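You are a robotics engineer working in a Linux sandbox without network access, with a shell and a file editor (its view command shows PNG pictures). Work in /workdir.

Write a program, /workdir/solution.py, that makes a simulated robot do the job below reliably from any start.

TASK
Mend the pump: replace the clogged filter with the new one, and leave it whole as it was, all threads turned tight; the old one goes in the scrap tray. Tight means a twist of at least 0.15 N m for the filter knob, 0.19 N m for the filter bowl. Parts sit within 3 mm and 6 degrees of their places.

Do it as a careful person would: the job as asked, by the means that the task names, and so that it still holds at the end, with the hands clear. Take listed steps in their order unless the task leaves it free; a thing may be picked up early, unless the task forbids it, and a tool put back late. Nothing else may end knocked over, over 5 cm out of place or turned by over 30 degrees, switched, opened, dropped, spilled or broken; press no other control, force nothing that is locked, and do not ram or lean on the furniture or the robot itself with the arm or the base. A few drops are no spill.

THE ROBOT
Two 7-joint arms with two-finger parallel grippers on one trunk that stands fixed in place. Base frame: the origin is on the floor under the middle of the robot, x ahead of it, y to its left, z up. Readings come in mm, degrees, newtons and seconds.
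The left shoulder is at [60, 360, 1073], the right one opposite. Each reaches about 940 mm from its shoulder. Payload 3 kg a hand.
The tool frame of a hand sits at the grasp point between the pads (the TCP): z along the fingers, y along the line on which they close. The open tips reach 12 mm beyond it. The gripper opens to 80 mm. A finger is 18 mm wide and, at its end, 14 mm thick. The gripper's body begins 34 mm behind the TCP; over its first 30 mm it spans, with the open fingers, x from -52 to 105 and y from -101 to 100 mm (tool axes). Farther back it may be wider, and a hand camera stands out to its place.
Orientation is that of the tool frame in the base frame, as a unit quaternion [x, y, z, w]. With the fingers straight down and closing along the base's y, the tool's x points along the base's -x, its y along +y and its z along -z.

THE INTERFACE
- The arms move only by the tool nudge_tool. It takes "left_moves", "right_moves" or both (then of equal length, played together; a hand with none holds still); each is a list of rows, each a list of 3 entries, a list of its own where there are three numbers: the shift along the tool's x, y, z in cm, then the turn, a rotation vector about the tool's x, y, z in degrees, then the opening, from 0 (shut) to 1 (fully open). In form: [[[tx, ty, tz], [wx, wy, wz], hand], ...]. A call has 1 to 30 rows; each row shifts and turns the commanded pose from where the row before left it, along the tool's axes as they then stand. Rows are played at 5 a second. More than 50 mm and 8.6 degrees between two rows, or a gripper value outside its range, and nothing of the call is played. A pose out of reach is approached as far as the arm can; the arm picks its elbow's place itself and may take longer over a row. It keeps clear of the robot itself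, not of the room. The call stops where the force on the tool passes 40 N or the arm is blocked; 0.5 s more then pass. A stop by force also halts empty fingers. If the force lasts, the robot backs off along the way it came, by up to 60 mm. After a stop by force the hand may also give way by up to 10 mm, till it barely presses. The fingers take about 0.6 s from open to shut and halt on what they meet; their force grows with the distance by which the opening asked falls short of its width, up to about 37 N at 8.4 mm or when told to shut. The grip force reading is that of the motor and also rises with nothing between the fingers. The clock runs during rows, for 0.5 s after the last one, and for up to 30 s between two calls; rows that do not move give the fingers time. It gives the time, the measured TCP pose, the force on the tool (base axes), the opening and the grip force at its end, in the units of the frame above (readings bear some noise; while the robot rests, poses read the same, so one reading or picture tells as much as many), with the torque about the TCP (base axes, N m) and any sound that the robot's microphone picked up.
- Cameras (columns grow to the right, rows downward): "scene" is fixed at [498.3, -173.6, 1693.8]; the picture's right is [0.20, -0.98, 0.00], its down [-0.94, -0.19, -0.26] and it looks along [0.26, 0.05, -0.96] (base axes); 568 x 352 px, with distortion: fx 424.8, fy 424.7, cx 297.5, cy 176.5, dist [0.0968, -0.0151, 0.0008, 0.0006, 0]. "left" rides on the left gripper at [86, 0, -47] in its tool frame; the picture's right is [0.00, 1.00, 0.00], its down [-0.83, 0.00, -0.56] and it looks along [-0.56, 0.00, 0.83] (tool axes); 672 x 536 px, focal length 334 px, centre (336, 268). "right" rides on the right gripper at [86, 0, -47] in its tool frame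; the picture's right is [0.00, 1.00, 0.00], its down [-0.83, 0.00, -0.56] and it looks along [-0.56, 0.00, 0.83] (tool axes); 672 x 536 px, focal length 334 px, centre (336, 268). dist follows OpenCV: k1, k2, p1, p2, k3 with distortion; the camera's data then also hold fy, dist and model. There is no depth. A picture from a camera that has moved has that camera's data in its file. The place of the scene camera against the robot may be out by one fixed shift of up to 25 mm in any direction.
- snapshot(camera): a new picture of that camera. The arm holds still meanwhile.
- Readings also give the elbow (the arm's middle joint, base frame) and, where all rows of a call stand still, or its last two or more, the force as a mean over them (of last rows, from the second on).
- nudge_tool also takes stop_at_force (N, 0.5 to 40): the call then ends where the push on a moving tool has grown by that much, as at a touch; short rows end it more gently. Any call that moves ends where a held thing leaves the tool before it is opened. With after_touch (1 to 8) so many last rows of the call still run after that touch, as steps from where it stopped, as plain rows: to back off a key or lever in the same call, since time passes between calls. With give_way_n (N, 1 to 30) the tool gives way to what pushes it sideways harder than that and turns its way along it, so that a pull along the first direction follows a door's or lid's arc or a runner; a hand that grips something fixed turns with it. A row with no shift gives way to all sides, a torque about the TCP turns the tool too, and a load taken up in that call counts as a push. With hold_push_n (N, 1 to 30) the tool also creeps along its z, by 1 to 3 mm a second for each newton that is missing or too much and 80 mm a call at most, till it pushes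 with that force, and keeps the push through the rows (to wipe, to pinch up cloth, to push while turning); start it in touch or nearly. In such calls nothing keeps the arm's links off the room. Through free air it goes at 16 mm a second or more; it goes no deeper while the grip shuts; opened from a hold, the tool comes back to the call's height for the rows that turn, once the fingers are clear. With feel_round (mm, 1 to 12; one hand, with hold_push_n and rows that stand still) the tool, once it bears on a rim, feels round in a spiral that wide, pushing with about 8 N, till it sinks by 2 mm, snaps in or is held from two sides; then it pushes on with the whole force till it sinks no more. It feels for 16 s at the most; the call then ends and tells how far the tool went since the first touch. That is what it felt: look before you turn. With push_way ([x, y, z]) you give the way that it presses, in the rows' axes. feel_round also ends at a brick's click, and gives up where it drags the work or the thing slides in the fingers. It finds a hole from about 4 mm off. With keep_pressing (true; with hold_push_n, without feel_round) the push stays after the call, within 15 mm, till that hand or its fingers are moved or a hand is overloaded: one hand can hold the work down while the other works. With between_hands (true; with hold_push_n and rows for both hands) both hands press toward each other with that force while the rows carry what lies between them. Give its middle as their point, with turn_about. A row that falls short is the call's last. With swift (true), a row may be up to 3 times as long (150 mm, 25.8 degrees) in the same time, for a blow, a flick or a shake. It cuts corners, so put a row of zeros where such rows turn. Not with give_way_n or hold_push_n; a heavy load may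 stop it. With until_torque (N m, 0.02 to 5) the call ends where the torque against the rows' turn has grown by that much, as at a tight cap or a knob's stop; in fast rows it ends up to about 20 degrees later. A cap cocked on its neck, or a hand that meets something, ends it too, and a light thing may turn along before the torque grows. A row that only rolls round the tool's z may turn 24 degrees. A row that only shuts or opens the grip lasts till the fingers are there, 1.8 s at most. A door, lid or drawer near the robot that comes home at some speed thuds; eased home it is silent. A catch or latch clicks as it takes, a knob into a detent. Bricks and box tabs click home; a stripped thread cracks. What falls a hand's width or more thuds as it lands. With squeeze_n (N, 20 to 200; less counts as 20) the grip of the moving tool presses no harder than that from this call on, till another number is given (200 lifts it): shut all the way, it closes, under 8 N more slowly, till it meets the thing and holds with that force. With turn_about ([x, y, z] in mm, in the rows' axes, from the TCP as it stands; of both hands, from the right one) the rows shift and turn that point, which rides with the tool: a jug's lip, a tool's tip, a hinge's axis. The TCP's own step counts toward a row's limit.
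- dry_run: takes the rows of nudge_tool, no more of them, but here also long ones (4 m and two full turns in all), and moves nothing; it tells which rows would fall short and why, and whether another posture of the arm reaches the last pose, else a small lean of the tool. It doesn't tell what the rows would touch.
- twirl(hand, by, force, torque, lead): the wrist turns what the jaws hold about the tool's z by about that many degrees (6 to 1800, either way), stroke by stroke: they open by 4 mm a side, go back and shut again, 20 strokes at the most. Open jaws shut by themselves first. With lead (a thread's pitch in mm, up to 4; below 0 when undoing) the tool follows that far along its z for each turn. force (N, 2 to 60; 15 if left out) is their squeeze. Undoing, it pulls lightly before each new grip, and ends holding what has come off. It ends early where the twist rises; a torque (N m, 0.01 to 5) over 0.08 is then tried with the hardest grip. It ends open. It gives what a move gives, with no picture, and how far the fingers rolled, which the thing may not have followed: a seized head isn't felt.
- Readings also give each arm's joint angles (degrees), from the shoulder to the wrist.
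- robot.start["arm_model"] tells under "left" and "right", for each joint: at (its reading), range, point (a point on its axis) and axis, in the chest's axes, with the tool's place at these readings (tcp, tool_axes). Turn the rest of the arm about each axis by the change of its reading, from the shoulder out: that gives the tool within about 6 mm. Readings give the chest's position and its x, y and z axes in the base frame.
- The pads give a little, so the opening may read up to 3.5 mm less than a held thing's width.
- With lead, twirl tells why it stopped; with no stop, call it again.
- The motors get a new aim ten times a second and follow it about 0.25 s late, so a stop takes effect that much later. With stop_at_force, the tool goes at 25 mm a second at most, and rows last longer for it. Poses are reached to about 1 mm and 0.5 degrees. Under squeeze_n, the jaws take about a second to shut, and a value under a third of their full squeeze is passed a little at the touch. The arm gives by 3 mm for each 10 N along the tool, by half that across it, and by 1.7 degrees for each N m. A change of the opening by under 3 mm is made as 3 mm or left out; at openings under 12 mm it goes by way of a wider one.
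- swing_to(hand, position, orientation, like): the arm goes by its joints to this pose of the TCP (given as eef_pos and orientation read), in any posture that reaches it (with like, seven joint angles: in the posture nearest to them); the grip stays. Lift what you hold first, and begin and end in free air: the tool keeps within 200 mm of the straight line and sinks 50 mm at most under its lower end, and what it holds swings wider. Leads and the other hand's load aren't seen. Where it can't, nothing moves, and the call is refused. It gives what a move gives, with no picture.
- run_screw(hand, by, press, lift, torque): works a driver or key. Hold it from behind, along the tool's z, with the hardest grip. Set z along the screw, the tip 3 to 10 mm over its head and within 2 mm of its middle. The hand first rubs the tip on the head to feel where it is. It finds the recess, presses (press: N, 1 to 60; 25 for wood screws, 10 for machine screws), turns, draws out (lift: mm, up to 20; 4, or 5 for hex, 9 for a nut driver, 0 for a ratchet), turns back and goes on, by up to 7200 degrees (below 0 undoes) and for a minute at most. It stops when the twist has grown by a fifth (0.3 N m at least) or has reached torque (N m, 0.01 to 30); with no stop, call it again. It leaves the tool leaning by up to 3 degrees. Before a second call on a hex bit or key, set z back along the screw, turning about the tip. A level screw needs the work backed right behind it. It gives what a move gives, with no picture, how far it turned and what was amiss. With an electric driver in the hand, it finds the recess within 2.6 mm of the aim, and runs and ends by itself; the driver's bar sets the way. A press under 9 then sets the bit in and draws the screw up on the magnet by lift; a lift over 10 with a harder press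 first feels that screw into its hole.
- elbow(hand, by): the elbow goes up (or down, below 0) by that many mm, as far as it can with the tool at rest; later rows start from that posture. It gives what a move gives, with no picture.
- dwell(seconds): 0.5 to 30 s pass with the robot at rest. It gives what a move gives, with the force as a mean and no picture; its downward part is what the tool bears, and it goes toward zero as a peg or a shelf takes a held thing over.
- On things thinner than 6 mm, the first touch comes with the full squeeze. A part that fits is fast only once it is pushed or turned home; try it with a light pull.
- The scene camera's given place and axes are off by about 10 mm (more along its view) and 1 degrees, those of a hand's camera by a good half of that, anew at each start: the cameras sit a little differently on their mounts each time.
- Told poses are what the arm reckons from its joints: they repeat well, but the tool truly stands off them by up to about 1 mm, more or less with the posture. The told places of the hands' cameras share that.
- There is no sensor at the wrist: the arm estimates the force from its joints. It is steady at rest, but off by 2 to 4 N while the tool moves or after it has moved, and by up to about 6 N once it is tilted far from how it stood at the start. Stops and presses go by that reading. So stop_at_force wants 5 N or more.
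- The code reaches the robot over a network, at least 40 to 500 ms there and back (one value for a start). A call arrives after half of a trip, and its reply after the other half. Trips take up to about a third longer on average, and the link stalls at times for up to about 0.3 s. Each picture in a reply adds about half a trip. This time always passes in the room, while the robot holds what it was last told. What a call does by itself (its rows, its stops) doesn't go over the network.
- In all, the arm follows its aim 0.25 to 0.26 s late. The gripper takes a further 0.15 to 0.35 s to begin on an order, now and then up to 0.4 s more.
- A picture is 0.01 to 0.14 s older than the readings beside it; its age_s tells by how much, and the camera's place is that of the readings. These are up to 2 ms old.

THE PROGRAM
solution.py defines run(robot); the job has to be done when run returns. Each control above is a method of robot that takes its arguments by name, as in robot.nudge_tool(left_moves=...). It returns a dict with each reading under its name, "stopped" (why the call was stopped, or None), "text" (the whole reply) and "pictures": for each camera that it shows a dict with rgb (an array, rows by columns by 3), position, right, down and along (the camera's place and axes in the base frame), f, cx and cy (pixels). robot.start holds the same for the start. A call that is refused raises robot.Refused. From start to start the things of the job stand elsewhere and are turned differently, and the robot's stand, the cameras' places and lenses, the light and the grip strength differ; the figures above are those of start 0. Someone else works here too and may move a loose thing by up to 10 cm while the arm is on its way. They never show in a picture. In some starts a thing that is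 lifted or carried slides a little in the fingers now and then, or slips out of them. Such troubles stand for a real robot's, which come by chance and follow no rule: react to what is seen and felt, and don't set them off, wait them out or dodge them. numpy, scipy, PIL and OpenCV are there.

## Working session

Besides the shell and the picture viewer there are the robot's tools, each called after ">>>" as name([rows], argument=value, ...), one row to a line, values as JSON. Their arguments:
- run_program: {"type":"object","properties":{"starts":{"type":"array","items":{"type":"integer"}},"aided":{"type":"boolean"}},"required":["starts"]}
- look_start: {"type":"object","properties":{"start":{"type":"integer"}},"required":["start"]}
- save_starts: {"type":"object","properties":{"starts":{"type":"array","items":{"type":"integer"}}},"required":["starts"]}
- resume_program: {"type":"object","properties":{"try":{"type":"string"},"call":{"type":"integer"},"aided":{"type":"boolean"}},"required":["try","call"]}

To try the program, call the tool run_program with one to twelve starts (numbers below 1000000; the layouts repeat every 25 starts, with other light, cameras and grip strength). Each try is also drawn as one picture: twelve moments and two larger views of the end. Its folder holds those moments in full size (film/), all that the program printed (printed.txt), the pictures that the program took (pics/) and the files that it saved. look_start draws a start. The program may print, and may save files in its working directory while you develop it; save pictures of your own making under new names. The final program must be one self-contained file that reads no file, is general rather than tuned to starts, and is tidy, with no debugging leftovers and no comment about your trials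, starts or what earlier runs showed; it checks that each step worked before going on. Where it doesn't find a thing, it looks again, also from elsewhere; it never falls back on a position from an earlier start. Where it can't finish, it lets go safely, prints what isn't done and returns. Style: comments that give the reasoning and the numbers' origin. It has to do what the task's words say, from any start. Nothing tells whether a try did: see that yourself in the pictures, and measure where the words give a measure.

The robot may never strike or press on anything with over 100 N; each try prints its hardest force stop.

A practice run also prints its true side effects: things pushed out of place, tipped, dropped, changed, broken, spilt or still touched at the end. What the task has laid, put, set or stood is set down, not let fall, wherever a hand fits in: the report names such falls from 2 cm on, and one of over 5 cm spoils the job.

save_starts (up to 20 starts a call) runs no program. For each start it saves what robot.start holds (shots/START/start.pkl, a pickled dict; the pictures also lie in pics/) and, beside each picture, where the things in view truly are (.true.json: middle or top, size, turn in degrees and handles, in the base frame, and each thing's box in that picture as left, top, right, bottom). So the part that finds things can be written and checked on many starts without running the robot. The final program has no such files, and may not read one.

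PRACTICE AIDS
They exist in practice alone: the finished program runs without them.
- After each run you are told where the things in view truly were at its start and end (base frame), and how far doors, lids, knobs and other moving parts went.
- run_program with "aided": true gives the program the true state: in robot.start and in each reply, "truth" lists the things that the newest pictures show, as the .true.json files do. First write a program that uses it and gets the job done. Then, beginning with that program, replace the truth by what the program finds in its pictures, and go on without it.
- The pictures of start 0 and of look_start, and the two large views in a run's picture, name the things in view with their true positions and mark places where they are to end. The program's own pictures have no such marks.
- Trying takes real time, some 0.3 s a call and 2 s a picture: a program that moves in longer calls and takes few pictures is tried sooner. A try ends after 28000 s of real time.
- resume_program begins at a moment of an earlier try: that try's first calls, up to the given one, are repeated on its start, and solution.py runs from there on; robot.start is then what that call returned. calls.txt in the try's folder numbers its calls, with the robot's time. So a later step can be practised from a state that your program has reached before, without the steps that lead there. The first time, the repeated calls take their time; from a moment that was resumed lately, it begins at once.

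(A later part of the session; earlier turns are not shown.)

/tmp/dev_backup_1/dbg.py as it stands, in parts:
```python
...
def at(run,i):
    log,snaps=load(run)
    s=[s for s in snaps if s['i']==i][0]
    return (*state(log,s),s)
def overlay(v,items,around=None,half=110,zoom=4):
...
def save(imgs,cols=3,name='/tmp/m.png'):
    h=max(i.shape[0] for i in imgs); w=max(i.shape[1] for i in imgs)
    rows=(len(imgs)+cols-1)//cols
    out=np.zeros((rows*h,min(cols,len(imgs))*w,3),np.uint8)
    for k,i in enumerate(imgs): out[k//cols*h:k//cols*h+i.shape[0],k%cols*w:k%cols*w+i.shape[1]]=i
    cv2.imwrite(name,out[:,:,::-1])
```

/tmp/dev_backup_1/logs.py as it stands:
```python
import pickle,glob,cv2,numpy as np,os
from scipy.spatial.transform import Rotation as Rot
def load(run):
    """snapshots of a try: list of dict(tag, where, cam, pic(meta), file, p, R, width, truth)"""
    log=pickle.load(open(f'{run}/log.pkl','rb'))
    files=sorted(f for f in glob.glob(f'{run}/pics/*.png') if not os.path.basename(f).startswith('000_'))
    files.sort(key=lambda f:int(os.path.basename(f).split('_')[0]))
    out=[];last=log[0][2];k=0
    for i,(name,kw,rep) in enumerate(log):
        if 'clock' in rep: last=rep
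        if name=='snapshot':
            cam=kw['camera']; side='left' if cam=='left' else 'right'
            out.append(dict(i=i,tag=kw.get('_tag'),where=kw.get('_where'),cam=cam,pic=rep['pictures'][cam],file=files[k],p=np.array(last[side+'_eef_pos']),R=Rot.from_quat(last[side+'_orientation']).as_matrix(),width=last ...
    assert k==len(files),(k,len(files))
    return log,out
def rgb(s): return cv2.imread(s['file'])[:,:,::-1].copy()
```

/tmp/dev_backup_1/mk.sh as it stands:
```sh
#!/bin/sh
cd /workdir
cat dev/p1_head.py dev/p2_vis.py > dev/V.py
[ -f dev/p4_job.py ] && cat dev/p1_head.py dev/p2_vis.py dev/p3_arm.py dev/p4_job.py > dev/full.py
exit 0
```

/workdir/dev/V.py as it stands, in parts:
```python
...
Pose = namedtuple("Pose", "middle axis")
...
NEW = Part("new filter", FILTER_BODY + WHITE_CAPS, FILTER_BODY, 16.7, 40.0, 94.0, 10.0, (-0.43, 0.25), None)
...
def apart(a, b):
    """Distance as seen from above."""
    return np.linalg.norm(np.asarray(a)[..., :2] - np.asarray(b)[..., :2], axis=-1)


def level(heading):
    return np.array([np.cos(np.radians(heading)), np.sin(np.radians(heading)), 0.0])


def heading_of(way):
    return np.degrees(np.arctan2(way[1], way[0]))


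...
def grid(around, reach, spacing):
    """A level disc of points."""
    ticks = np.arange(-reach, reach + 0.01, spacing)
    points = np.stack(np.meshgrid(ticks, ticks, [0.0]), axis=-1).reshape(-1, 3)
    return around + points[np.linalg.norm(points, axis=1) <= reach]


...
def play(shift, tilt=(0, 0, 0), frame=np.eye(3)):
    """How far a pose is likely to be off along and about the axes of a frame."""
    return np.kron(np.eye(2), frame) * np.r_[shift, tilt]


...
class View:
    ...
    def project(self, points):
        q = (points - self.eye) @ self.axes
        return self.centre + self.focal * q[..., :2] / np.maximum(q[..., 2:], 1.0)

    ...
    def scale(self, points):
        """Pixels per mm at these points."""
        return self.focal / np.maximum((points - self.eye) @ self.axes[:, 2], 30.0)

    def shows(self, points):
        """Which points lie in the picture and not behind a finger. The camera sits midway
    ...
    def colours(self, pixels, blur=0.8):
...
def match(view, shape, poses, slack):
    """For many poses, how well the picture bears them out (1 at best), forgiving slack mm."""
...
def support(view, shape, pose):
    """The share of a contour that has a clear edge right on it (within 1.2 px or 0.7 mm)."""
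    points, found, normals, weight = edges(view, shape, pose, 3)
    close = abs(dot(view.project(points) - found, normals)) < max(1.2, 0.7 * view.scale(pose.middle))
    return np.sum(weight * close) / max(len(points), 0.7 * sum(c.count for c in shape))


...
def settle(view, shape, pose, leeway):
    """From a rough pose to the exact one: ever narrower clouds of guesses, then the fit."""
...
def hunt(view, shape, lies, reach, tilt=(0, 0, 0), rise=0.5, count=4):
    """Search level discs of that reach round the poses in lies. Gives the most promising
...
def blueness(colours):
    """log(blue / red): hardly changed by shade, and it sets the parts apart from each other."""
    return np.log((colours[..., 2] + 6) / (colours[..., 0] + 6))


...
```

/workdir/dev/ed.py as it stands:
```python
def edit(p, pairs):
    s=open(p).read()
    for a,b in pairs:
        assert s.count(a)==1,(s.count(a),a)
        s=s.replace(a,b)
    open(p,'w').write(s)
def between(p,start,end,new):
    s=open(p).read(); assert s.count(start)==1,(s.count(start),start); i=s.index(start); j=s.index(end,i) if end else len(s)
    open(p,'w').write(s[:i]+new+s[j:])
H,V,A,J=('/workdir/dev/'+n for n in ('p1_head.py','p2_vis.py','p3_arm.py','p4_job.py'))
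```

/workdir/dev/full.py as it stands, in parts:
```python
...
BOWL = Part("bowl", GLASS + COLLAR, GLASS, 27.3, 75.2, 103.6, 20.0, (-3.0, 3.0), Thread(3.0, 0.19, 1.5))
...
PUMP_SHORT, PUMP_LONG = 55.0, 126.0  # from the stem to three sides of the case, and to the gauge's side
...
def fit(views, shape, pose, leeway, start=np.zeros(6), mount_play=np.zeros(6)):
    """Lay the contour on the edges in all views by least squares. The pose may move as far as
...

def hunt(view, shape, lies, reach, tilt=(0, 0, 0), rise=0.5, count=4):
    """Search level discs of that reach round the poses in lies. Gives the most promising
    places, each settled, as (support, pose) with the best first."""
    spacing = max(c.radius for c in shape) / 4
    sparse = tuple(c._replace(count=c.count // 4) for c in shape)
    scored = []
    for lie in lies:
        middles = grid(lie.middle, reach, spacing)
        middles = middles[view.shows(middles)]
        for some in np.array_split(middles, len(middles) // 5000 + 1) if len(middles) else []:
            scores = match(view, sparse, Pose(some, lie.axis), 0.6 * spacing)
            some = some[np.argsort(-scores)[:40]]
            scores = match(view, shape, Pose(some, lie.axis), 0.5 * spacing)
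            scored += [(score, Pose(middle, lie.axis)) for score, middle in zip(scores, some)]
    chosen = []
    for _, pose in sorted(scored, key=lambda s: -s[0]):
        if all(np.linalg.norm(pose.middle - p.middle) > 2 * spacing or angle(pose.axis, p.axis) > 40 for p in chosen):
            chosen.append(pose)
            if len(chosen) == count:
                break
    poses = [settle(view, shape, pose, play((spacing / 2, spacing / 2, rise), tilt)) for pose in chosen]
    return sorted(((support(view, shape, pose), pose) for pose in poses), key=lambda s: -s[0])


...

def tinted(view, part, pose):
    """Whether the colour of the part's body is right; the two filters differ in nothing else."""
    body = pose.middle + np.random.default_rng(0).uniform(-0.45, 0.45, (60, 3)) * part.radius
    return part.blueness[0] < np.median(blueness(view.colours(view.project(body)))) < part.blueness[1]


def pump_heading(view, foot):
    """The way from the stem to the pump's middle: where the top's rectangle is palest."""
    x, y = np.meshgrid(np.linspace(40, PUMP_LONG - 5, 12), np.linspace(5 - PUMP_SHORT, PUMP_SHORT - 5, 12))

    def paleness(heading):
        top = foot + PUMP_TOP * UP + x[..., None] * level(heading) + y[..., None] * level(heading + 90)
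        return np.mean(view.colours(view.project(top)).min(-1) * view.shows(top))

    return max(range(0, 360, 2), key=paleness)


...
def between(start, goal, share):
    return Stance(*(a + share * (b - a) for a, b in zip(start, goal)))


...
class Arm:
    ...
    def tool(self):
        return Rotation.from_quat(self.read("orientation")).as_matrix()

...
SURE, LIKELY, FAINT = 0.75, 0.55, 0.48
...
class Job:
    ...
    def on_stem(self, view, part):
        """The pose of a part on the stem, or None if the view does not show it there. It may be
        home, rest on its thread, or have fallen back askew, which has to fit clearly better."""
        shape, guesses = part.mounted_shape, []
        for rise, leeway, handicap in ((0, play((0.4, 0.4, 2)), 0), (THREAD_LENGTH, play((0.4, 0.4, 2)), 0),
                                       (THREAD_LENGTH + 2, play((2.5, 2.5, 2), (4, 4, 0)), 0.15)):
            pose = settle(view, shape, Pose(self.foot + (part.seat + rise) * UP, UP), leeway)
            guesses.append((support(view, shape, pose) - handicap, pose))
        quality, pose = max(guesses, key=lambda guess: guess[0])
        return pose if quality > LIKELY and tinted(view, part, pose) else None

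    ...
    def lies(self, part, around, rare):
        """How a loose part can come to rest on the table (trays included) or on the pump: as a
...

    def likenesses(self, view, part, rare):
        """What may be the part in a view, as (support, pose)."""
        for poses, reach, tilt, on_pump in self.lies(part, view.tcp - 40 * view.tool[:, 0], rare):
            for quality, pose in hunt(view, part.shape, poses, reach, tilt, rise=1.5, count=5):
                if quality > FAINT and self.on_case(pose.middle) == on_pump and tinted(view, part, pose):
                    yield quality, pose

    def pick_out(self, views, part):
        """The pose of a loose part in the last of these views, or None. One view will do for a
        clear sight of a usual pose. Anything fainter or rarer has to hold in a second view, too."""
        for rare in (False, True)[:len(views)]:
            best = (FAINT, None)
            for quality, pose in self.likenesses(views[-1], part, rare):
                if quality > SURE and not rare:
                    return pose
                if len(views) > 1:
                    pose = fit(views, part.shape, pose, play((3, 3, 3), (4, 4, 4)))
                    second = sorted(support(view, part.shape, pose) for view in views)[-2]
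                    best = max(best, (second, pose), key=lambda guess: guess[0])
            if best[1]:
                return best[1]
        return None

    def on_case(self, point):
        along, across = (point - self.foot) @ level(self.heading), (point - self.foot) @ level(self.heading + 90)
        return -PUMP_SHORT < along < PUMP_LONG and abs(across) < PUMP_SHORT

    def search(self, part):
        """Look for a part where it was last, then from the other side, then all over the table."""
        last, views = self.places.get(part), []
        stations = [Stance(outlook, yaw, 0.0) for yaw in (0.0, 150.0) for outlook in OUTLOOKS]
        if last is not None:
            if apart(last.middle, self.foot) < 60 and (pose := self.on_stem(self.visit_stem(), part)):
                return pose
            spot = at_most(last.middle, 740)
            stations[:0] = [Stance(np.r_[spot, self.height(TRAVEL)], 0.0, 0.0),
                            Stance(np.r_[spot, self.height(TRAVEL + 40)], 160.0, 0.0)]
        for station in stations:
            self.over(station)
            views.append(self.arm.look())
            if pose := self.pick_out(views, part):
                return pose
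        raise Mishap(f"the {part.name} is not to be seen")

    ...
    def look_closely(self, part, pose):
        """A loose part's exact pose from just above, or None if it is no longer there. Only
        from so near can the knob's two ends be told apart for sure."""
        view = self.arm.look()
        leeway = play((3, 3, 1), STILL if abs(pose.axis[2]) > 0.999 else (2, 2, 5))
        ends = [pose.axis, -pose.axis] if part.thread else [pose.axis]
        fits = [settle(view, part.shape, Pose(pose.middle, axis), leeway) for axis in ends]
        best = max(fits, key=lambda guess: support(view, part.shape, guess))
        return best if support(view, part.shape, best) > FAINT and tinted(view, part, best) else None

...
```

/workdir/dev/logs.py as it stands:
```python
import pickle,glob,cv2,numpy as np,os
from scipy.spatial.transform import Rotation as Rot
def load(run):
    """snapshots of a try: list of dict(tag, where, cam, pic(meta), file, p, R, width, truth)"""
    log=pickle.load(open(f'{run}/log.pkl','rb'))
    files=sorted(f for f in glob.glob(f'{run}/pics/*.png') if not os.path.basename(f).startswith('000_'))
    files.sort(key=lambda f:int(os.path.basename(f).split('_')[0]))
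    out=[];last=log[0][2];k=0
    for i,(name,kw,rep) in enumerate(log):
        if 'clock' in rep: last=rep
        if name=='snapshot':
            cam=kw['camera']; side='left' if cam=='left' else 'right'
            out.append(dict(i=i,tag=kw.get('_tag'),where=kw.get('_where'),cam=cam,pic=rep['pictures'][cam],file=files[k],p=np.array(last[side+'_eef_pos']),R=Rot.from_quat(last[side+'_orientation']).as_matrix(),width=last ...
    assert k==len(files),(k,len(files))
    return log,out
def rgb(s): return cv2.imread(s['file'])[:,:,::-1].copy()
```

```bash
cd /workdir; python3 dev/trace.py runs/047_start22 125 330 | grep -v " dry " | cut -c1-200 | sed 's/<place<body//; s/foot=\[[^]]*\] P[^ ]* //; s/ K\[.*//' | awk 'NR<=170'
```

```text
125 nudge go<pick_up<fetch t=621 p=[ 600.  -100.3  802.6] y=-1 l=23 w=50.8
126 nudge feel<take<pick_up<fetch t=624 p=[ 599.4 -100.4  762.6] y=-1 l=23 w=50.8
127 nudge go<take<pick_up<fetch t=625 p=[ 599.7 -100.5  762.9] y=-1 l=22 w=50.8
128 nudge jaws<take<pick_up<fetch t=627 p=[599.8 -99.4 763.1] y=-0 l=22 w=33.1
130 nudge go<over<set_down<park<fetch t=634 p=[626.7 -76.5 825.4] y=130 l=60 w=33.1
131 nudge go<set_down<park<fetch t=634 p=[627.2 -76.3 808.5] y=130 l=60 w=33.1
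132 nudge feel<set_down<park<fetch t=638 p=[627.7 -76.1 774.2] y=130 l=60 w=33.1 STOP stopped in row 12 (right hand): the force on the tool change
133 nudge jaws<let_go<set_down<park<fetch t=639 p=[627.7 -76.1 774.2] y=130 l=60 w=51.0
134 nudge go<set_down<park<fetch t=640 p=[605.1 -50.2 794.2] y=130 l=60 w=51.0
135 nudge go<rise<over<search<find<fetch t=642 p=[604.4 -50.3 953.5] y=130 l=60 w=51.0
136 nudge go<over<search<find<fetch t=647 p=[630.5 -80.1 940. ] y=-0 l=0 w=51.0
137 snaps search<find<fetch foot=[ 747.9 -153.8  740.7]
139 nudge go<over<pick_up<fetch t=649 p=[630.7 -77.4 941. ] y=1 l=0 w=51.0
140 nudge go<pick_up<fetch t=651 p=[629.4 -77.8 822.4] y=0 l=0 w=51.0
141 snaps look_closely<pick_up<fetch foot=[ 747.9 -153.8  740.7]
142 nudge go<pick_up<fetch t=652 p=[629.5 -78.  810.9] y=-0 l=0 w=51.0
143 nudge feel<take<pick_up<fetch t=655 p=[629.7 -77.9 770.8] y=-0 l=0 w=51.0
144 nudge go<take<pick_up<fetch t=656 p=[629.7 -78.  770.8] y=0 l=0 w=51.0
145 nudge jaws<take<pick_up<fetch t=657 p=[629.6 -78.3 770.6] y=0 l=0 w=32.8
146 nudge go<over<line_up<lower_onto_stem t=661 p=[ 747.1 -154.9  912. ] y=0 l=0 w=32.8
147 nudge go<line_up<lower_onto_stem t=662 p=[ 748.5 -153.2  912.3] y=0 l=0 w=32.8
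148 snaps line_up<lower_onto_stem N[749,-153,902]t180
149 nudge go<lower_onto_stem t=663 p=[ 748.5 -153.6  907.5] y=-0 l=0 w=32.8
150 nudge go<lower_onto_stem t=664 p=[ 747.2 -153.6  906. ] y=0 l=0 w=32.8
151 nudge go<lower_onto_stem t=665 p=[ 747.7 -152.3  907.3] y=0 l=0 w=32.8
152 nudge feel<lower_onto_stem t=670 p=[ 748.2 -152.7  844.8] y=0 l=1 w=32.8 STOP stopped in row 21 (right hand): the force on the tool change
153 nudge jaws<let_go<lower_onto_stem t=671 p=[ 748.2 -152.7  844.8] y=0 l=1 w=51.0
154 nudge go<rise<body t=672 p=[ 748.  -153.6  939.9] y=-0 l=0 w=51.0
155 snaps _where<body foot=None P[763,-120,802]y-115 N[748,-152,834]t180
156 nudge go<over<visit_stem<straddle<<lambda><body t=673 p=[ 748.1 -153.4  941.8] y=0 l=0 w=51.0
157 snaps visit_stem<straddle<<lambda><body N[748,-152,834]t180
158 nudge go<straddle<<lambda><body t=675 p=[ 748.2 -154.   874.5] y=0 l=1 w=51.0
159 nudge go<straddle<<lambda><body t=676 p=[ 748.2 -154.1  875.9] y=0 l=0 w=51.0
160 nudge feel<take<straddle<<lambda><body t=678 p=[ 748.2 -154.1  845.4] y=0 l=0 w=51.0
161 nudge go<take<straddle<<lambda><body t=679 p=[ 746.8 -152.8  845.5] y=-0 l=0 w=51.0
162 nudge go<take<straddle<<lambda><body t=680 p=[ 748.3 -154.6  845.5] y=-0 l=0 w=51.0
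163 nudge go<take<straddle<<lambda><body t=681 p=[ 748.4 -153.9  845.5] y=0 l=0 w=51.0
164 nudge jaws<take<straddle<<lambda><body t=682 p=[ 748.4 -154.   845.5] y=0 l=0 w=32.5
165 nudge feel<draw_off<<lambda><body t=686 p=[ 748.6 -153.8  850.6] y=0 l=0 w=32.5
166 nudge feel<draw_off<<lambda><body t=687 p=[ 748.7 -153.8  858. ] y=0 l=0 w=32.5
167 nudge go<rise<draw_off<<lambda><body t=688 p=[ 748.  -153.9  912.5] y=0 l=0 w=32.5
168 nudge go<over<body t=690 p=[ 747.1 -172.9  912.8] y=0 l=0 w=32.5
169 nudge jaws<body t=691 p=[ 747.1 -173.1  912.6] y=0 l=0 w=80.0
170 nudge jaws<let_go<body t=692 p=[ 747.1 -173.1  912.6] y=0 l=0 w=80.0
171 dwell body t=694 p=[ 747.1 -173.1  912.6] y=0 l=0 w=80.0
172 nudge go<rise<body t=696 p=[ 747.2 -173.9  941.1] y=0 l=0 w=80.0
173 snaps _where<body foot=None P[763,-120,802]y-115 N[760,-301,756]t90
174 nudge go<over<visit_stem<search<find t=697 p=[ 747.3 -153.3  940. ] y=-0 l=0 w=80.0
175 snaps visit_stem<search<find N[760,-301,756]t90
176 nudge go<over<search<find t=698 p=[ 746.7 -173.2  940.8] y=-0 l=0 w=80.0
177 snaps search<find N[760,-301,756]t90
178 nudge go<over<search<find t=707 p=[ 746.9 -173.5  980.3] y=160 l=0 w=80.0
179 snaps search<find N[760,-301,756]t90
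180 nudge go<over<search<find t=729 p=[ 589.8 -189.2 1059.8] y=-0 l=0 w=80.0
181 snaps search<find N[760,-301,756]t90
182 nudge go<over<search<find t=752 p=[ 560.6 -480.6 1060.5] y=0 l=0 w=80.0
183 snaps search<find N[760,-301,756]t90
184 nudge go<over<search<find t=773 p=[ 560.4   40.5 1057.4] y=-0 l=0 w=80.0
185 nudge go<over<search<find t=774 p=[ 560.2   40.3 1060.2] y=-0 l=0 w=80.0
186 snaps search<find N[760,-301,756]t90
187 nudge go<over<search<find t=798 p=[ 700.5 -330.8 1060.8] y=0 l=0 w=80.0
188 snaps search<find N[760,-301,756]t90
189 nudge go<over<search<find t=823 p=[ 589.9 -189.8 1059.5] y=150 l=0 w=80.0
190 snaps search<find N[760,-301,756]t90
191 nudge go<over<search<find t=844 p=[ 558.5 -480.5 1061. ] y=150 l=0 w=80.0
192 snaps search<find N[760,-301,756]t90
193 nudge go<over<search<find t=865 p=[ 560.4   40.9 1060.1] y=150 l=0 w=80.0
194 snaps search<find N[760,-301,756]t90
195 nudge go<over<search<find t=886 p=[ 700.2 -328.8 1060.1] y=150 l=0 w=80.0
196 snaps search<find N[760,-301,756]t90
198 nudge go<over<pick_up<fetch t=895 p=[ 750.5 -305.7  942.5] y=29 l=15 w=51.0
199 nudge go<pick_up<fetch t=896 p=[ 750.4 -305.1  816.5] y=29 l=15 w=51.0
200 snaps look_closely<pick_up<fetch N[760,-301,756]t90
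201 nudge go<pick_up<fetch t=898 p=[ 750.  -303.1  802.9] y=29 l=15 w=51.0
202 nudge go<pick_up<fetch t=898 p=[ 748.5 -303.7  802.4] y=29 l=15 w=51.0
203 nudge feel<take<pick_up<fetch t=901 p=[ 748.3 -303.9  763.7] y=29 l=15 w=51.0
204 nudge go<take<pick_up<fetch t=902 p=[ 749.8 -303.9  762.7] y=29 l=15 w=51.0
205 nudge go<take<pick_up<fetch t=903 p=[ 748.8 -303.7  762.5] y=29 l=15 w=51.0
206 nudge jaws<take<pick_up<fetch t=904 p=[ 749.4 -303.5  766.2] y=29 l=15 w=32.8
208 nudge go<over<set_down<park<fetch t=910 p=[625.7 -75.7 826.4] y=130 l=60 w=32.8
209 nudge go<set_down<park<fetch t=911 p=[625.8 -74.5 810.4] y=130 l=60 w=32.8
210 nudge feel<set_down<park<fetch t=914 p=[625.3 -75.3 781.5] y=130 l=60 w=32.8 STOP stopped in row 11 (right hand): the force on the tool change
211 nudge feel<set_down<park<fetch t=915 p=[625.1 -75.3 783.4] y=130 l=60 w=32.8
212 nudge feel<set_down<park<fetch t=916 p=[625.3 -74.3 781.5] y=130 l=60 w=32.8 STOP stopped in row 3 (right hand): the force on the tool changed
213 nudge feel<set_down<park<fetch t=917 p=[625.2 -74.4 783.3] y=130 l=60 w=32.8
214 nudge feel<set_down<park<fetch t=918 p=[625.4 -74.6 781.3] y=130 l=60 w=32.8 STOP stopped in row 3 (right hand): the force on the tool changed
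215 nudge jaws<let_go<set_down<park<fetch t=919 p=[625.4 -74.7 781.3] y=130 l=60 w=51.0
216 nudge go<set_down<park<fetch t=921 p=[603.3 -47.9 800.9] y=130 l=60 w=51.0
217 nudge go<rise<over<search<find<fetch t=923 p=[603.7 -47.9 953.8] y=130 l=60 w=51.0
218 nudge go<over<search<find<fetch t=927 p=[629.4 -79.7 940.2] y=-0 l=0 w=51.0
219 snaps search<find<fetch N[620,-69,760]
221 nudge go<over<pick_up<fetch t=929 p=[620.  -69.2 940.5] y=0 l=0 w=51.0
222 nudge go<pick_up<fetch t=931 p=[619.5 -68.8 822.5] y=-0 l=0 w=51.0
223 snaps look_closely<pick_up<fetch N[620,-69,760]
224 nudge go<pick_up<fetch t=932 p=[619.9 -69.3 810.9] y=-0 l=0 w=51.0
225 nudge feel<take<pick_up<fetch t=935 p=[619.7 -68.8 771.2] y=-0 l=0 w=51.0
226 nudge go<take<pick_up<fetch t=936 p=[619.6 -69.9 771.2] y=-0 l=0 w=51.0
227 nudge go<take<pick_up<fetch t=937 p=[620.7 -68.7 771.2] y=-0 l=0 w=51.0
228 nudge go<take<pick_up<fetch t=938 p=[619.4 -69.5 770.1] y=0 l=0 w=51.0
229 nudge jaws<take<pick_up<fetch t=939 p=[619.6 -69.6 770.3] y=0 l=0 w=32.2
230 nudge go<over<line_up<lower_onto_stem t=943 p=[ 747.2 -154.6  911. ] y=-0 l=0 w=32.2
231 nudge go<line_up<lower_onto_stem t=944 p=[ 748.2 -153.3  912.3] y=-0 l=0 w=32.2
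232 snaps line_up<lower_onto_stem N[749,-153,902]
233 nudge go<lower_onto_stem t=945 p=[ 746.9 -153.5  906.7] y=0 l=0 w=32.2
234 nudge feel<lower_onto_stem t=950 p=[ 747.4 -153.8  844.1] y=-0 l=0 w=32.2 STOP stopped in row 21 (right hand): the force on the tool change
235 nudge jaws<let_go<lower_onto_stem t=951 p=[ 746.4 -154.1  844.1] y=-0 l=0 w=50.2
236 nudge go<rise<body t=953 p=[ 746.5 -153.8  940.9] y=-0 l=0 w=50.2
237 snaps _where<body foot=None P[763,-120,802]y-115 N[747,-153,834]
238 nudge go<over<visit_stem<straddle<<lambda><body t=954 p=[ 748.  -153.4  939.4] y=0 l=1 w=50.2
239 snaps visit_stem<straddle<<lambda><body N[747,-153,834]
240 nudge go<straddle<<lambda><body t=956 p=[ 748.6 -153.6  875.9] y=-0 l=0 w=50.2
241 nudge feel<take<straddle<<lambda><body t=958 p=[ 748.9 -153.9  845.9] y=-0 l=0 w=50.2
242 nudge go<take<straddle<<lambda><body t=959 p=[ 749.1 -154.   845. ] y=-0 l=0 w=50.2
243 nudge go<take<straddle<<lambda><body t=960 p=[ 747.8 -152.8  845.1] y=0 l=0 w=50.2
244 nudge go<take<straddle<<lambda><body t=961 p=[ 747.9 -154.1  845.7] y=-0 l=1 w=50.2
245 nudge jaws<take<straddle<<lambda><body t=963 p=[ 748.  -154.2  846. ] y=-0 l=0 w=32.8
246 nudge feel<draw_off<<lambda><body t=967 p=[ 747.8 -154.3  850. ] y=-0 l=0 w=32.8
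247 nudge feel<draw_off<<lambda><body t=968 p=[ 748.4 -154.   857.6] y=-0 l=0 w=32.5
248 nudge go<rise<draw_off<<lambda><body t=969 p=[ 748.6 -154.   912.6] y=-0 l=0 w=32.5
249 nudge go<over<body t=970 p=[ 728.6 -183.   914.3] y=-0 l=0 w=32.5
250 nudge jaws<body t=972 p=[ 728.6 -183.1  914.6] y=0 l=0 w=80.0
251 nudge jaws<let_go<body t=973 p=[ 728.6 -183.1  914.6] y=0 l=0 w=80.0
252 dwell body t=975 p=[ 728.6 -183.1  914.6] y=0 l=0 w=80.0
253 nudge go<rise<body t=976 p=[ 728.5 -183.1  940.6] y=0 l=0 w=80.0
254 snaps _where<body foot=None P[763,-120,802]y-115 N[713,-274,756]t90
255 nudge go<over<visit_stem<search<find t=978 p=[ 748.2 -153.4  941.1] y=0 l=0 w=80.0
256 snaps visit_stem<search<find N[713,-274,756]t90
257 nudge go<over<search<find t=979 p=[ 728.1 -183.5  940. ] y=-0 l=0 w=80.0
258 snaps search<find N[713,-274,756]t90
260 nudge go<over<pick_up<fetch t=985 p=[ 711.9 -273.2  941.8] y=1 l=0 w=58.0
261 nudge go<pick_up<fetch t=986 p=[ 712.6 -274.3  826.6] y=1 l=0 w=58.0
262 snaps look_closely<pick_up<fetch N[713,-274,756]t90
263 nudge go<pick_up<fetch t=988 p=[ 711.9 -273.1  818.8] y=1 l=0 w=58.0
264 nudge go<pick_up<fetch t=988 p=[ 710.7 -273.8  817.6] y=1 l=0 w=58.0
265 nudge feel<take<pick_up<fetch t=992 p=[ 712.2 -274.   777.8] y=1 l=0 w=58.0
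266 nudge go<take<pick_up<fetch t=992 p=[ 711.1 -274.1  777.4] y=1 l=0 w=58.0
267 nudge jaws<take<pick_up<fetch t=994 p=[ 711.4 -274.   777.7] y=1 l=0 w=39.4
269 nudge go<over<set_down<park<fetch t=1000 p=[ 749.9 -559.1  828.9] y=90 l=0 w=39.4
270 nudge go<set_down<park<fetch t=1001 p=[ 750.  -560.4  812.3] y=90 l=0 w=39.4
271 nudge feel<set_down<park<fetch t=1004 p=[ 750.4 -560.6  777.5] y=90 l=0 w=39.4 STOP stopped in row 12 (right hand): the force on the tool change
272 nudge jaws<let_go<set_down<park<fetch t=1006 p=[ 750.4 -560.6  777.5] y=90 l=0 w=57.4
273 nudge go<set_down<park<fetch t=1007 p=[ 749.7 -560.2  817. ] y=90 l=0 w=57.4
274 nudge go<rise<over<search<find<fetch t=1009 p=[ 749.4 -560.6  940.7] y=90 l=0 w=57.4
275 nudge go<over<search<find<fetch t=1012 p=[ 750.7 -560.3  941.3] y=0 l=0 w=57.4
276 snaps search<find<fetch N[751,-559,756]t90
278 nudge go<over<pick_up<fetch t=1017 p=[ 740.4 -560.1  943.8] y=0 l=23 w=51.6
279 nudge go<pick_up<fetch t=1019 p=[ 738.7 -560.1  814.5] y=0 l=22 w=51.6
280 snaps look_closely<pick_up<fetch N[751,-559,756]t90
281 nudge go<rise<over<search<find<pick_up<fetch t=1022 p=[ 739.6 -559.7  943. ] y=1 l=22 w=51.6
282 nudge go<over<search<find<pick_up<fetch t=1023 p=[ 749.3 -559.2  941.9] y=-0 l=0 w=51.6
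283 snaps search<find<pick_up<fetch N[751,-559,756]t90
285 nudge go<over<pick_up<fetch t=1028 p=[ 740.1 -559.1  943.1] y=0 l=23 w=51.6
286 nudge go<pick_up<fetch t=1030 p=[ 740.5 -559.1  814.4] y=0 l=23 w=51.6
287 snaps look_closely<pick_up<fetch N[751,-559,756]t90
288 nudge go<rise<over<search<find<pick_up<fetch t=1032 p=[ 740.4 -559.2  943.2] y=0 l=23 w=51.6
289 nudge go<over<search<find<pick_up<fetch t=1033 p=[ 749.4 -559.9  940.7] y=-0 l=0 w=51.6
290 snaps search<find<pick_up<fetch N[751,-559,756]t90
292 nudge go<over<pick_up<fetch t=1038 p=[ 739.9 -559.4  944.5] y=0 l=22 w=51.6
293 nudge go<pick_up<fetch t=1040 p=[ 740.  -559.2  814.8] y=0 l=22 w=51.6
294 snaps look_closely<pick_up<fetch N[751,-559,756]t90
295 nudge go<rise<over<search<find<pick_up<fetch t=1042 p=[ 739.6 -559.7  942.9] y=0 l=22 w=51.6
296 nudge go<over<search<find<pick_up<fetch t=1044 p=[ 750.4 -559.   940.7] y=-0 l=0 w=51.6
297 snaps search<find<pick_up<fetch N[751,-559,756]t90
299 nudge go<over<pick_up<fetch t=1049 p=[ 738.5 -559.8  943.3] y=0 l=22 w=51.6
300 nudge go<pick_up<fetch t=1051 p=[ 739.1 -558.9  814.1] y=-0 l=23 w=51.6
301 snaps look_closely<pick_up<fetch N[751,-559,756]t90
302 nudge go<rise<over<search<find<pick_up<fetch t=1053 p=[ 739.9 -559.9  943.9] y=-0 l=23 w=51.6
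303 nudge go<over<search<find<pick_up<fetch t=1054 p=[ 749.5 -559.5  941.4] y=0 l=0 w=51.6
304 snaps search<find<pick_up<fetch N[751,-559,756]t90
305 dwell recover<body t=1060 p=[ 749.6 -559.2  940.9] y=0 l=0 w=51.6
```

```bash
cd /workdir; cat > /tmp/t.py <<'EOF'
from dbg import *
R='/workdir/runs/047_start22'
ims=[]
for i in (280,287,276,177,179,181,183,188,196):
    job,view,s=at(R,i); t=s['truth']['filter']; m=np.array(t['centre'],float)
    best=max((settle(view,NEW.shape,Pose(m,level(h)),play((1,1,1),(2,2,8))) for h in range(0,180,20)),key=lambda p:support(view,NEW.shape,p))
    body = best.middle + np.random.default_rng(0).uniform(-0.45, 0.45, (60, 3)) * NEW.radius
    print(i,t['yaw'],round(support(view,NEW.shape,best),2),[float(round(support(view,(c,),best),2)) for c in NEW.shape],best.middle,best.axis,'blue',np.median(blueness(view.colours(view.project(body)))).round(2))
    if i in (280,287):
        pose=job.places[NEW]; p=settle(view,NEW.shape,pose,play((3,3,1),(2,2,5))); print('   from',pose,'->',p,support(view,NEW.shape,p))
    half=int(np.clip(view.scale(m)*45,40,200)); im=overlay(view,[(NEW.shape,best)],half=half,zoom=4); ims.append(cv2.resize(im,(440,440),interpolation=cv2.INTER_AREA))
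save(ims)
EOF
dev/py /tmp/t.py
```

```text
280 -90.0 0.84 [0.88, 0.89, 0.94, 1.0, 0.36, 0.92] [ 750.24 -559.76  755.79] [-1.    0.    0.03] blue -0.48
   from Pose(middle=array([ 749.72, -559.62,  758.74]), axis=array([ 1.  ,  0.  , -0.01])) -> Pose(middle=array([ 749.79, -559.73,  756.  ]), axis=array([ 1.  , -0.  , -0.04])) 0.7318208452354936
287 -90.0 0.81 [0.92, 0.82, 0.94, 1.0, 0.46, 0.67] [ 750.13 -559.85  755.55] [-1.    0.    0.03] blue -0.48
   from Pose(middle=array([ 749.77, -559.17,  758.47]), axis=array([ 1.  ,  0.  , -0.01])) -> Pose(middle=array([ 749.65, -559.84,  755.76]), axis=array([ 1.  , -0.  , -0.04])) 0.7540636720183568
276 -90.0 0.92 [1.0, 1.0, 1.0, 0.62, 0.99, 0.75] [ 750.26 -559.62  757.09] [-1.   -0.    0.01] blue -0.25
177 -82.0 0.74 [0.85, 0.8, 1.0, 0.26, 0.73, 0.67] [ 759.67 -301.46  757.  ] [-0.99 -0.13  0.01] blue -0.14
179 -82.0 0.79 [1.0, 0.59, 1.0, 0.76, 0.54, 0.81] [ 760.4  -301.3   757.33] [0.99 0.15 0.02] blue -0.09
181 -82.0 0.77 [0.88, 0.71, 1.0, 0.97, 0.63, 0.33] [ 760.04 -301.79  757.03] [-0.99 -0.13 -0.  ] blue -0.09
183 -82.0 0.69 [0.83, 0.39, 1.0, 0.99, 0.49, 0.5] [ 759.9  -301.92  756.06] [-0.99 -0.14 -0.02] blue -0.1
188 -82.0 0.65 [0.37, 1.0, 1.0, 0.58, 0.52, 0.31] [ 759.66 -301.94  756.62] [0.99 0.15 0.01] blue -0.09
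196 -82.0 0.95 [0.96, 1.0, 1.0, 0.0, 0.0, 0.74] [ 760.3  -301.93  756.85] [ 0.99  0.15 -0.  ] blue -0.14
```

View /tmp/m.png

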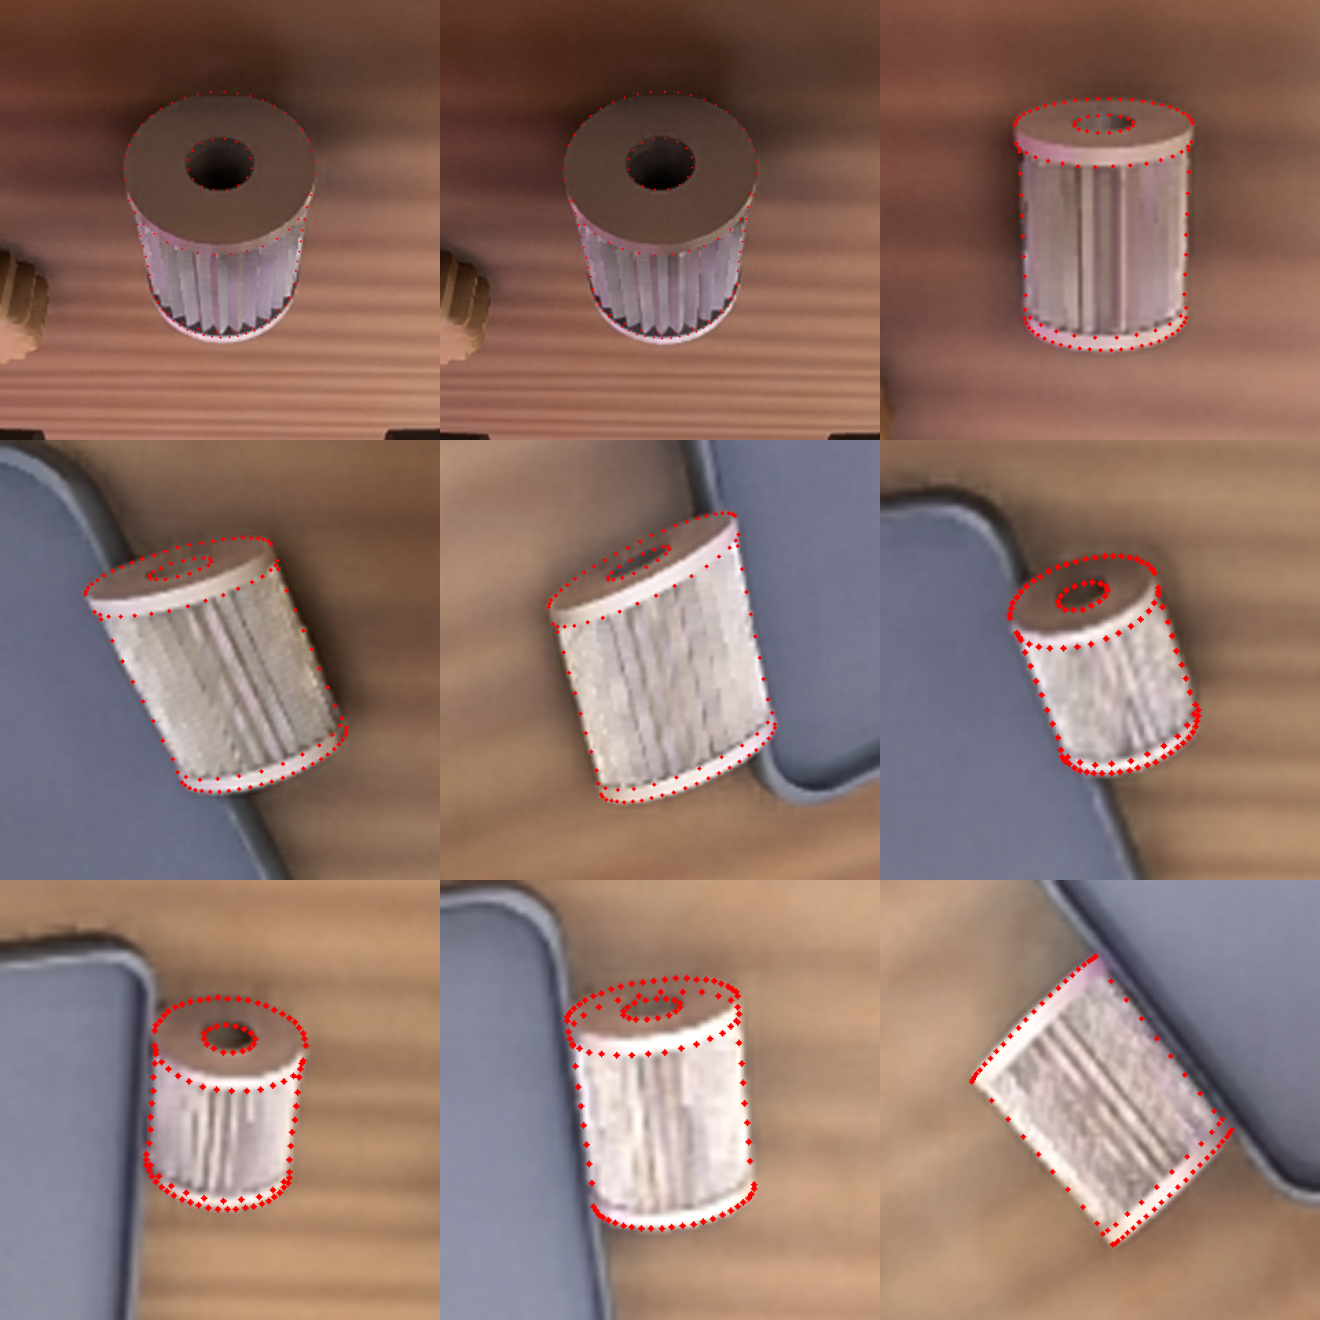

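```bash
cd /workdir; cat > /tmp/t.py <<'EOF'
from dbg import *
R='/workdir/runs/047_start22'
for i in (177,179,181,183):
    job,view,s=at(R,i); t=s['truth']['filter']; m=np.array(t['centre'],float)
    poses,reach,tilt,on=list(job.lies(NEW,view.tcp-40*view.tool[:,0],False))[2]
    res=hunt(view,NEW.shape,poses,reach,tilt,rise=1.5,count=12)
    print(i,[(float(round(q,2)),(p.middle-m).round().tolist()[:2],round(heading_of(p.axis))) for q,p in res])
    true=Pose(np.array([760,-301.7,759.4]),level(15)); sp=17/4
    sparse = tuple(c._replace(count=c.count // 4) for c in NEW.shape)
    print('   true coarse',match(view,sparse,true,0.6*sp),match(view,NEW.shape,true,0.5*sp))
    mids=grid(poses[1].middle,330,sp); mids=mids[view.shows(mids)]
    sc=np.concatenate([match(view,sparse,Pose(x,poses[1].axis),0.6*sp) for x in np.array_split(mids,5)]); near=apart(mids,m)<4
    o=np.argsort(-sc)[:6]; print('   near',sc[near],'rank',(sc>sc[near].max()).sum(),[( (mids[k]-m).round()[:2].tolist(),float(sc[k].round(2))) for k in o])
    print('   full near',match(view,NEW.shape,Pose(mids[near],poses[1].axis),0.5*sp))
EOF
dev/py /tmp/t.py
```

```text
177 [(0.71, [-1.0, 1.0], 8), (0.49, [-18.0, 112.0], 66), (0.48, [-10.0, 108.0], 66), (0.47, [-24.0, 115.0], 66), (0.41, [0.0, 165.0], 98), (0.4, [3.0, 135.0], 94), (0.4, [-58.0, 131.0], 64), (0.38, [-51.0, 127.0], 65), (0.3, [12.0, 137.0], 106), (0.27, [-17.0, 304.0], 152), (0.27, [-10.0, 319.0], 146), (0.25, [-19.0, 299.0], 150)]
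   true coarse [0.61] [0.62]
   near [0.48 0.59 0.64 0.75] rank 0 [([3.0, 2.0], 0.75), ([-2.0, 2.0], 0.64), ([15.0, 129.0], 0.62), ([-6.0, 142.0], 0.61), ([11.0, 133.0], 0.61), ([-2.0, 6.0], 0.61)]
   full near [0.46 0.6  0.65 0.69]
179 [(0.53, [-119.0, 16.0], 109), (0.45, [-169.0, 8.0], 109), (0.43, [-21.0, 436.0], 18), (0.43, [-20.0, 169.0], 58), (0.41, [-119.0, 17.0], 99), (0.4, [-26.0, 448.0], 105), (0.39, [-11.0, 163.0], 46), (0.38, [-21.0, 109.0], 65), (0.35, [-27.0, 141.0], 61), (0.34, [-33.0, 145.0], 51), (0.32, [-11.0, 450.0], 58), (0.31, [-17.0, 424.0], 16)]
   true coarse [0.72] [0.7]
   near [0.77 0.51 0.64 0.58] rank 6 [([-24.0, 436.0], 0.87), ([-24.0, 432.0], 0.85), ([-15.0, 406.0], 0.83), ([-19.0, 423.0], 0.8), ([-19.0, 419.0], 0.78), ([-19.0, 436.0], 0.77)]
   full near [0.68 0.5  0.59 0.53]
181 [(0.44, [26.0, 141.0], 14), (0.43, [-139.0, 19.0], 43), (0.42, [19.0, 164.0], 102), (0.41, [20.0, 161.0], 38), (0.41, [-139.0, 19.0], 44), (0.4, [-36.0, 382.0], 42), (0.39, [23.0, 141.0], 160), (0.35, [20.0, 99.0], 89), (0.35, [24.0, 140.0], 97), (0.32, [-56.0, 409.0], 6), (0.3, [-50.0, 402.0], 62), (0.27, [34.0, 100.0], 95)]
   true coarse [0.59] [0.59]
   near [0.57 0.62 0.54 0.65] rank 7 [([29.0, 143.0], 0.72), ([-56.0, 411.0], 0.72), ([-56.0, 406.0], 0.7), ([-56.0, 415.0], 0.7), ([24.0, 164.0], 0.69), ([24.0, 151.0], 0.69)]
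   full near [0.58 0.59 0.54 0.6 ]
183 [(0.48, [-140.0, 2.0], 159), (0.45, [-127.0, 5.0], 135), (0.42, [-141.0, 1.0], 22), (0.41, [-138.0, 2.0], 146), (0.4, [-140.0, 1.0], 81), (0.39, [13.0, -8.0], 116), (0.37, [-140.0, 1.0], 132), (0.36, [-140.0, 12.0], 148), (0.36, [3.0, 0.0], 124), (0.35, [-131.0, 2.0], 101), (0.34, [-140.0, 4.0], 26), (0.34, [-3.0, -3.0], 116)]
   true coarse [0.66] [0.62]
   near [0.59 0.63 0.56] rank 3 [([-141.0, 0.0], 0.76), ([-141.0, 5.0], 0.71), ([-137.0, -4.0], 0.65), ([-1.0, 0.0], 0.63), ([59.0, -323.0], 0.62), ([-141.0, 9.0], 0.61)]
   full near [0.57 0.61 0.54]
```

```bash
cd /workdir; cat > /tmp/e.py <<'EOF'
from ed import *
between(V,"def hunt(view, shape, lies","    chosen = []",'''def hunt(view, shape, lies, reach, tilt=(0, 0, 0), rise=0.5, count=4, possible=None):
    """Search level discs of that reach round the poses in lies; possible may rule out middles.
    Gives the most promising places, each settled, as (support, pose) with the best first."""
    spacing = max(c.radius for c in shape) / 4
    sparse = tuple(c._replace(count=c.count // 4) for c in shape)
    scored = []
    for lie in lies:
        middles = grid(lie.middle, reach, spacing)
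        middles = middles[view.shows(middles)]
        for some in np.array_split(middles, len(middles) // 5000 + 1) if len(middles) else []:
            some = some[np.argsort(-match(view, sparse, Pose(some, lie.axis), 0.6 * spacing))[:150]]
            some = (some[possible(some)] if possible else some)[:40]
            if len(some):
                scores = match(view, shape, Pose(some, lie.axis), 0.5 * spacing)
                scored += [(score, Pose(middle, lie.axis)) for score, middle in zip(scores, some)]
''')
between(V,"def tinted(view, part, pose):","def pump_heading",'''def tinted(view, part, middles):
    """Whether a part there would have the right colour; the two filters differ in nothing else."""
    body = middles[..., None, :] + np.random.default_rng(0).uniform(-0.45, 0.45, (60, 3)) * part.radius
    tint = np.median(blueness(view.colours(view.project(body))), axis=-1)
    return (part.blueness[0] < tint) & (tint < part.blueness[1])


''')
between(J,"    def likenesses(self, view, part, rare):","    def search(self, part):",'''    def likenesses(self, view, part, rare):
        """What may be the part in a view, as (support, pose)."""
        for poses, reach, tilt, on_pump in self.lies(part, view.tcp - 40 * view.tool[:, 0], rare):
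            def possible(middles):
                return (self.on_case(middles) == on_pump) & tinted(view, part, middles)

            for quality, pose in hunt(view, part.shape, poses, reach, tilt, 1.5, 8, possible):
                if quality > FAINT and possible(pose.middle):
                    yield quality, pose

    def pick_out(self, views, part, hunches):
        """The pose of a loose part, or None. One view will do for a clear sight of a usual pose.
        Anything fainter or rarer joins the hunches, and counts once it holds in two views."""
        for rare in (False, True)[:len(views)]:
            for quality, pose in self.likenesses(views[-1], part, rare):
                if quality > SURE and not rare:
                    return pose
                hunches.append(pose)
            if hunches and len(views) > 1:
                poses = [fit(views, part.shape, pose, play((3, 3, 3), (4, 4, 4))) for pose in hunches]
                second = [sorted(support(view, part.shape, pose) for view in views)[-2] for pose in poses]
                if max(second) > FAINT:
                    return poses[np.argmax(second)]
        return None

    def on_case(self, points):
        along, across = (points - self.foot) @ level(self.heading), (points - self.foot) @ level(self.heading + 90)
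        return (-PUMP_SHORT < along) & (along < PUMP_LONG) & (abs(across) < PUMP_SHORT)

''')
edit(J,[("        last, views = self.places.get(part), []","        last, views, hunches = self.places.get(part), [], []"),
("self.pick_out(views, part):","self.pick_out(views, part, hunches):"),
("> LIKELY and tinted(view, part, pose) else None","> LIKELY and tinted(view, part, pose.middle) else None"),
("> FAINT and tinted(view, part, best) else None","> FAINT else None")])
EOF
dev/py /tmp/e.py; dev/mk.sh; grep -n "tinted" dev/full.py; cat > /tmp/t.py <<'EOF'
from dbg import *
import time
R='/workdir/runs/047_start22'
for i in (177,179,181,183,186,188,190,192,194,196):
    job,view,s=at(R,i); t=s['truth']['filter']; m=np.array(t['centre'],float); t0=time.time()
    print(i,[(float(round(q,2)),(p.middle-m).round().tolist(),round(heading_of(p.axis))) for q,p in job.likenesses(view,NEW,False)],round(time.time()-t0,1))
for R,ii,part in (('/workdir/runs/047_start22',(177,179),NEW),('/workdir/runs/044_start22',(303,305,307,309),BOWL),('/workdir/runs/043_start22',(32,34),BOWL),('/workdir/runs/043_start22',(69,71),BOWL)):
  views=[];h=[]
  for i in ii:
    job,view,snap=at(R,i); views.append(view)
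    t=time.time()
    p=job.pick_out(views,part,h)
    print(i,round(time.time()-t,1),len(h),p and (round(support(view,part.shape,p),2),(p.middle).round(),p.axis.round(2)))
EOF
dev/py /tmp/t.py
```

```text
353:def tinted(view, part, middles):
823:        return pose if quality > LIKELY and tinted(view, part, pose.middle) else None
862:                return (self.on_case(middles) == on_pump) & tinted(view, part, middles)
177 [(0.71, [-1.0, 1.0, 3.0], 8), (0.7, [-1.0, 0.0, 2.0], 8), (0.51, [-63.0, 134.0, 62.0], 64)] 6.8
179 [(0.8, [1.0, 0.0, 3.0], 8), (0.53, [-119.0, 16.0, 2.0], 109), (0.49, [-149.0, -6.0, 5.0], 120), (0.49, [-12.0, 145.0, 61.0], 70)] 6.4
181 [(0.49, [-12.0, 148.0, 66.0], -3), (0.77, [-1.0, -0.0, 3.0], 7)] 6.3
183 [] 6.3
186 [(0.48, [-12.0, 162.0, 61.0], 144), (0.51, [42.0, 125.0, 3.0], 53), (0.54, [-22.0, 151.0, 62.0], 9)] 6.4
188 [(0.67, [-2.0, -1.0, 4.0], 8), (0.57, [294.0, -17.0, 3.0], 88), (0.49, [-129.0, 12.0, 3.0], 173), (0.49, [-129.0, 11.0, 4.0], -5)] 6.7
190 [(0.49, [-66.0, 120.0, 65.0], -98), (0.6, [-443.0, 259.0, 4.0], 62), (0.59, [-364.0, 220.0, 4.0], 63), (0.52, [-457.0, 266.0, 3.0], 60), (0.52, [-470.0, 273.0, 2.0], 59), (0.48, [-339.0, 208.0, 5.0], 63)] 6.9
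192 [(0.6, [-1.0, -2.0, 3.0], 9), (0.59, [9.0, 0.0, 2.0], 9)] 4.3
194 [(0.55, [-473.0, 235.0, 3.0], 8), (0.55, [-401.0, 353.0, 3.0], 80)] 4.7
196 [(0.93, [0.0, -2.0, 4.0], 9), (0.53, [-285.0, 15.0, 3.0], 70), (0.52, [-120.0, 3.0, 3.0], 54)] 6.7
177 5.9 3 None
179 4.7 3 (np.float64(0.8), array([ 761., -301.,  759.]), array([0.99, 0.14, 0.01]))
303 6.5 3 None
305 19.7 12 None
307 22.5 24 None
309 25.2 40 (np.float64(0.98), array([ 636., -374.,  782.]), array([ 0.29,  0.65, -0.7 ]))
32 5.9 1 None
34 22.7 18 (np.float64(0.52), array([ 738., -171.,  872.]), array([-0.33, -0.5 ,  0.8 ]))
69 6.2 2 None
71 19.7 17 (np.float64(0.6), array([ 736., -169.,  872.]), array([-0.34, -0.49,  0.8 ]))
```

```bash
cd /workdir; (cat dev/x_drop3.py; echo 'PART=NEW;PLAN=[(35,170),(55,180),(25,10),(60,0),(70,175),(5,20),(40,90),(100,5)]') > /tmp/x.py; python3 dev/res.py 023_start22 131 /tmp/x.py
```

```text
built from go<line_up<lower_onto_stem<put_on
```

>>> resume_program(try="023_start22", call=131, aided=true)

```text
start 22: the program ran to its end; ended at 507 s after 32 calls; force stops 0; side effects: none; picture: runs/048_start22/film.png
truly, at the start (base frame, mm): vacuum therapy pump middle [764.0, -120.0, 802.0], turned -115.0 degrees; filter middle [776.0, -421.0, 764.0], turned -82.0 degrees; filter knob middle [749.0, -153.0, 861.0], turned -115.0 degrees; filter bowl middle [749.0, -153.0, 844.0], turned -115.0 degrees; clogged filter middle [749.0, -153.0, 834.0], turned -115.0 degrees; scrap top [776.0, 102.0, 744.0], turned -64.0 degrees; scrap tray middle [776.0, 102.0, 754.0], turned -64.0 degrees
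truly, at the end (base frame, mm): vacuum therapy pump middle [763.0, -120.0, 802.0], turned -115.0 degrees; filter middle [668.0, -234.0, 756.0], turned -37.0 degrees; filter knob middle [650.0, -480.0, 747.0], turned 168.0 degrees; filter bowl middle [649.0, -281.0, 777.0], turned 65.0 degrees; clogged filter middle [746.0, 101.0, 764.0], turned -112.0 degrees; scrap top [776.0, 102.0, 744.0], turned -64.0 degrees; spares tray middle [826.0, -383.0, 746.0], turned -82.0 degrees; scrap tray middle [776.0, 102.0, 754.0], turned -64.0 degrees; leaflet middle [1077.0, -264.0, 873.0], turned -91.0 degrees
drop 35/170: (([-80.0, -80.0, 15.0], 90), ([763.0, -120.0], -115.0))
Trying to place: there is no clear way for the hand to get there.
Trying to place: there is no clear way for the hand to get there.
Trying to place: there is no clear way for the hand to get there.
Trying to place: there is no clear way for the hand to get there.
FAILED
```

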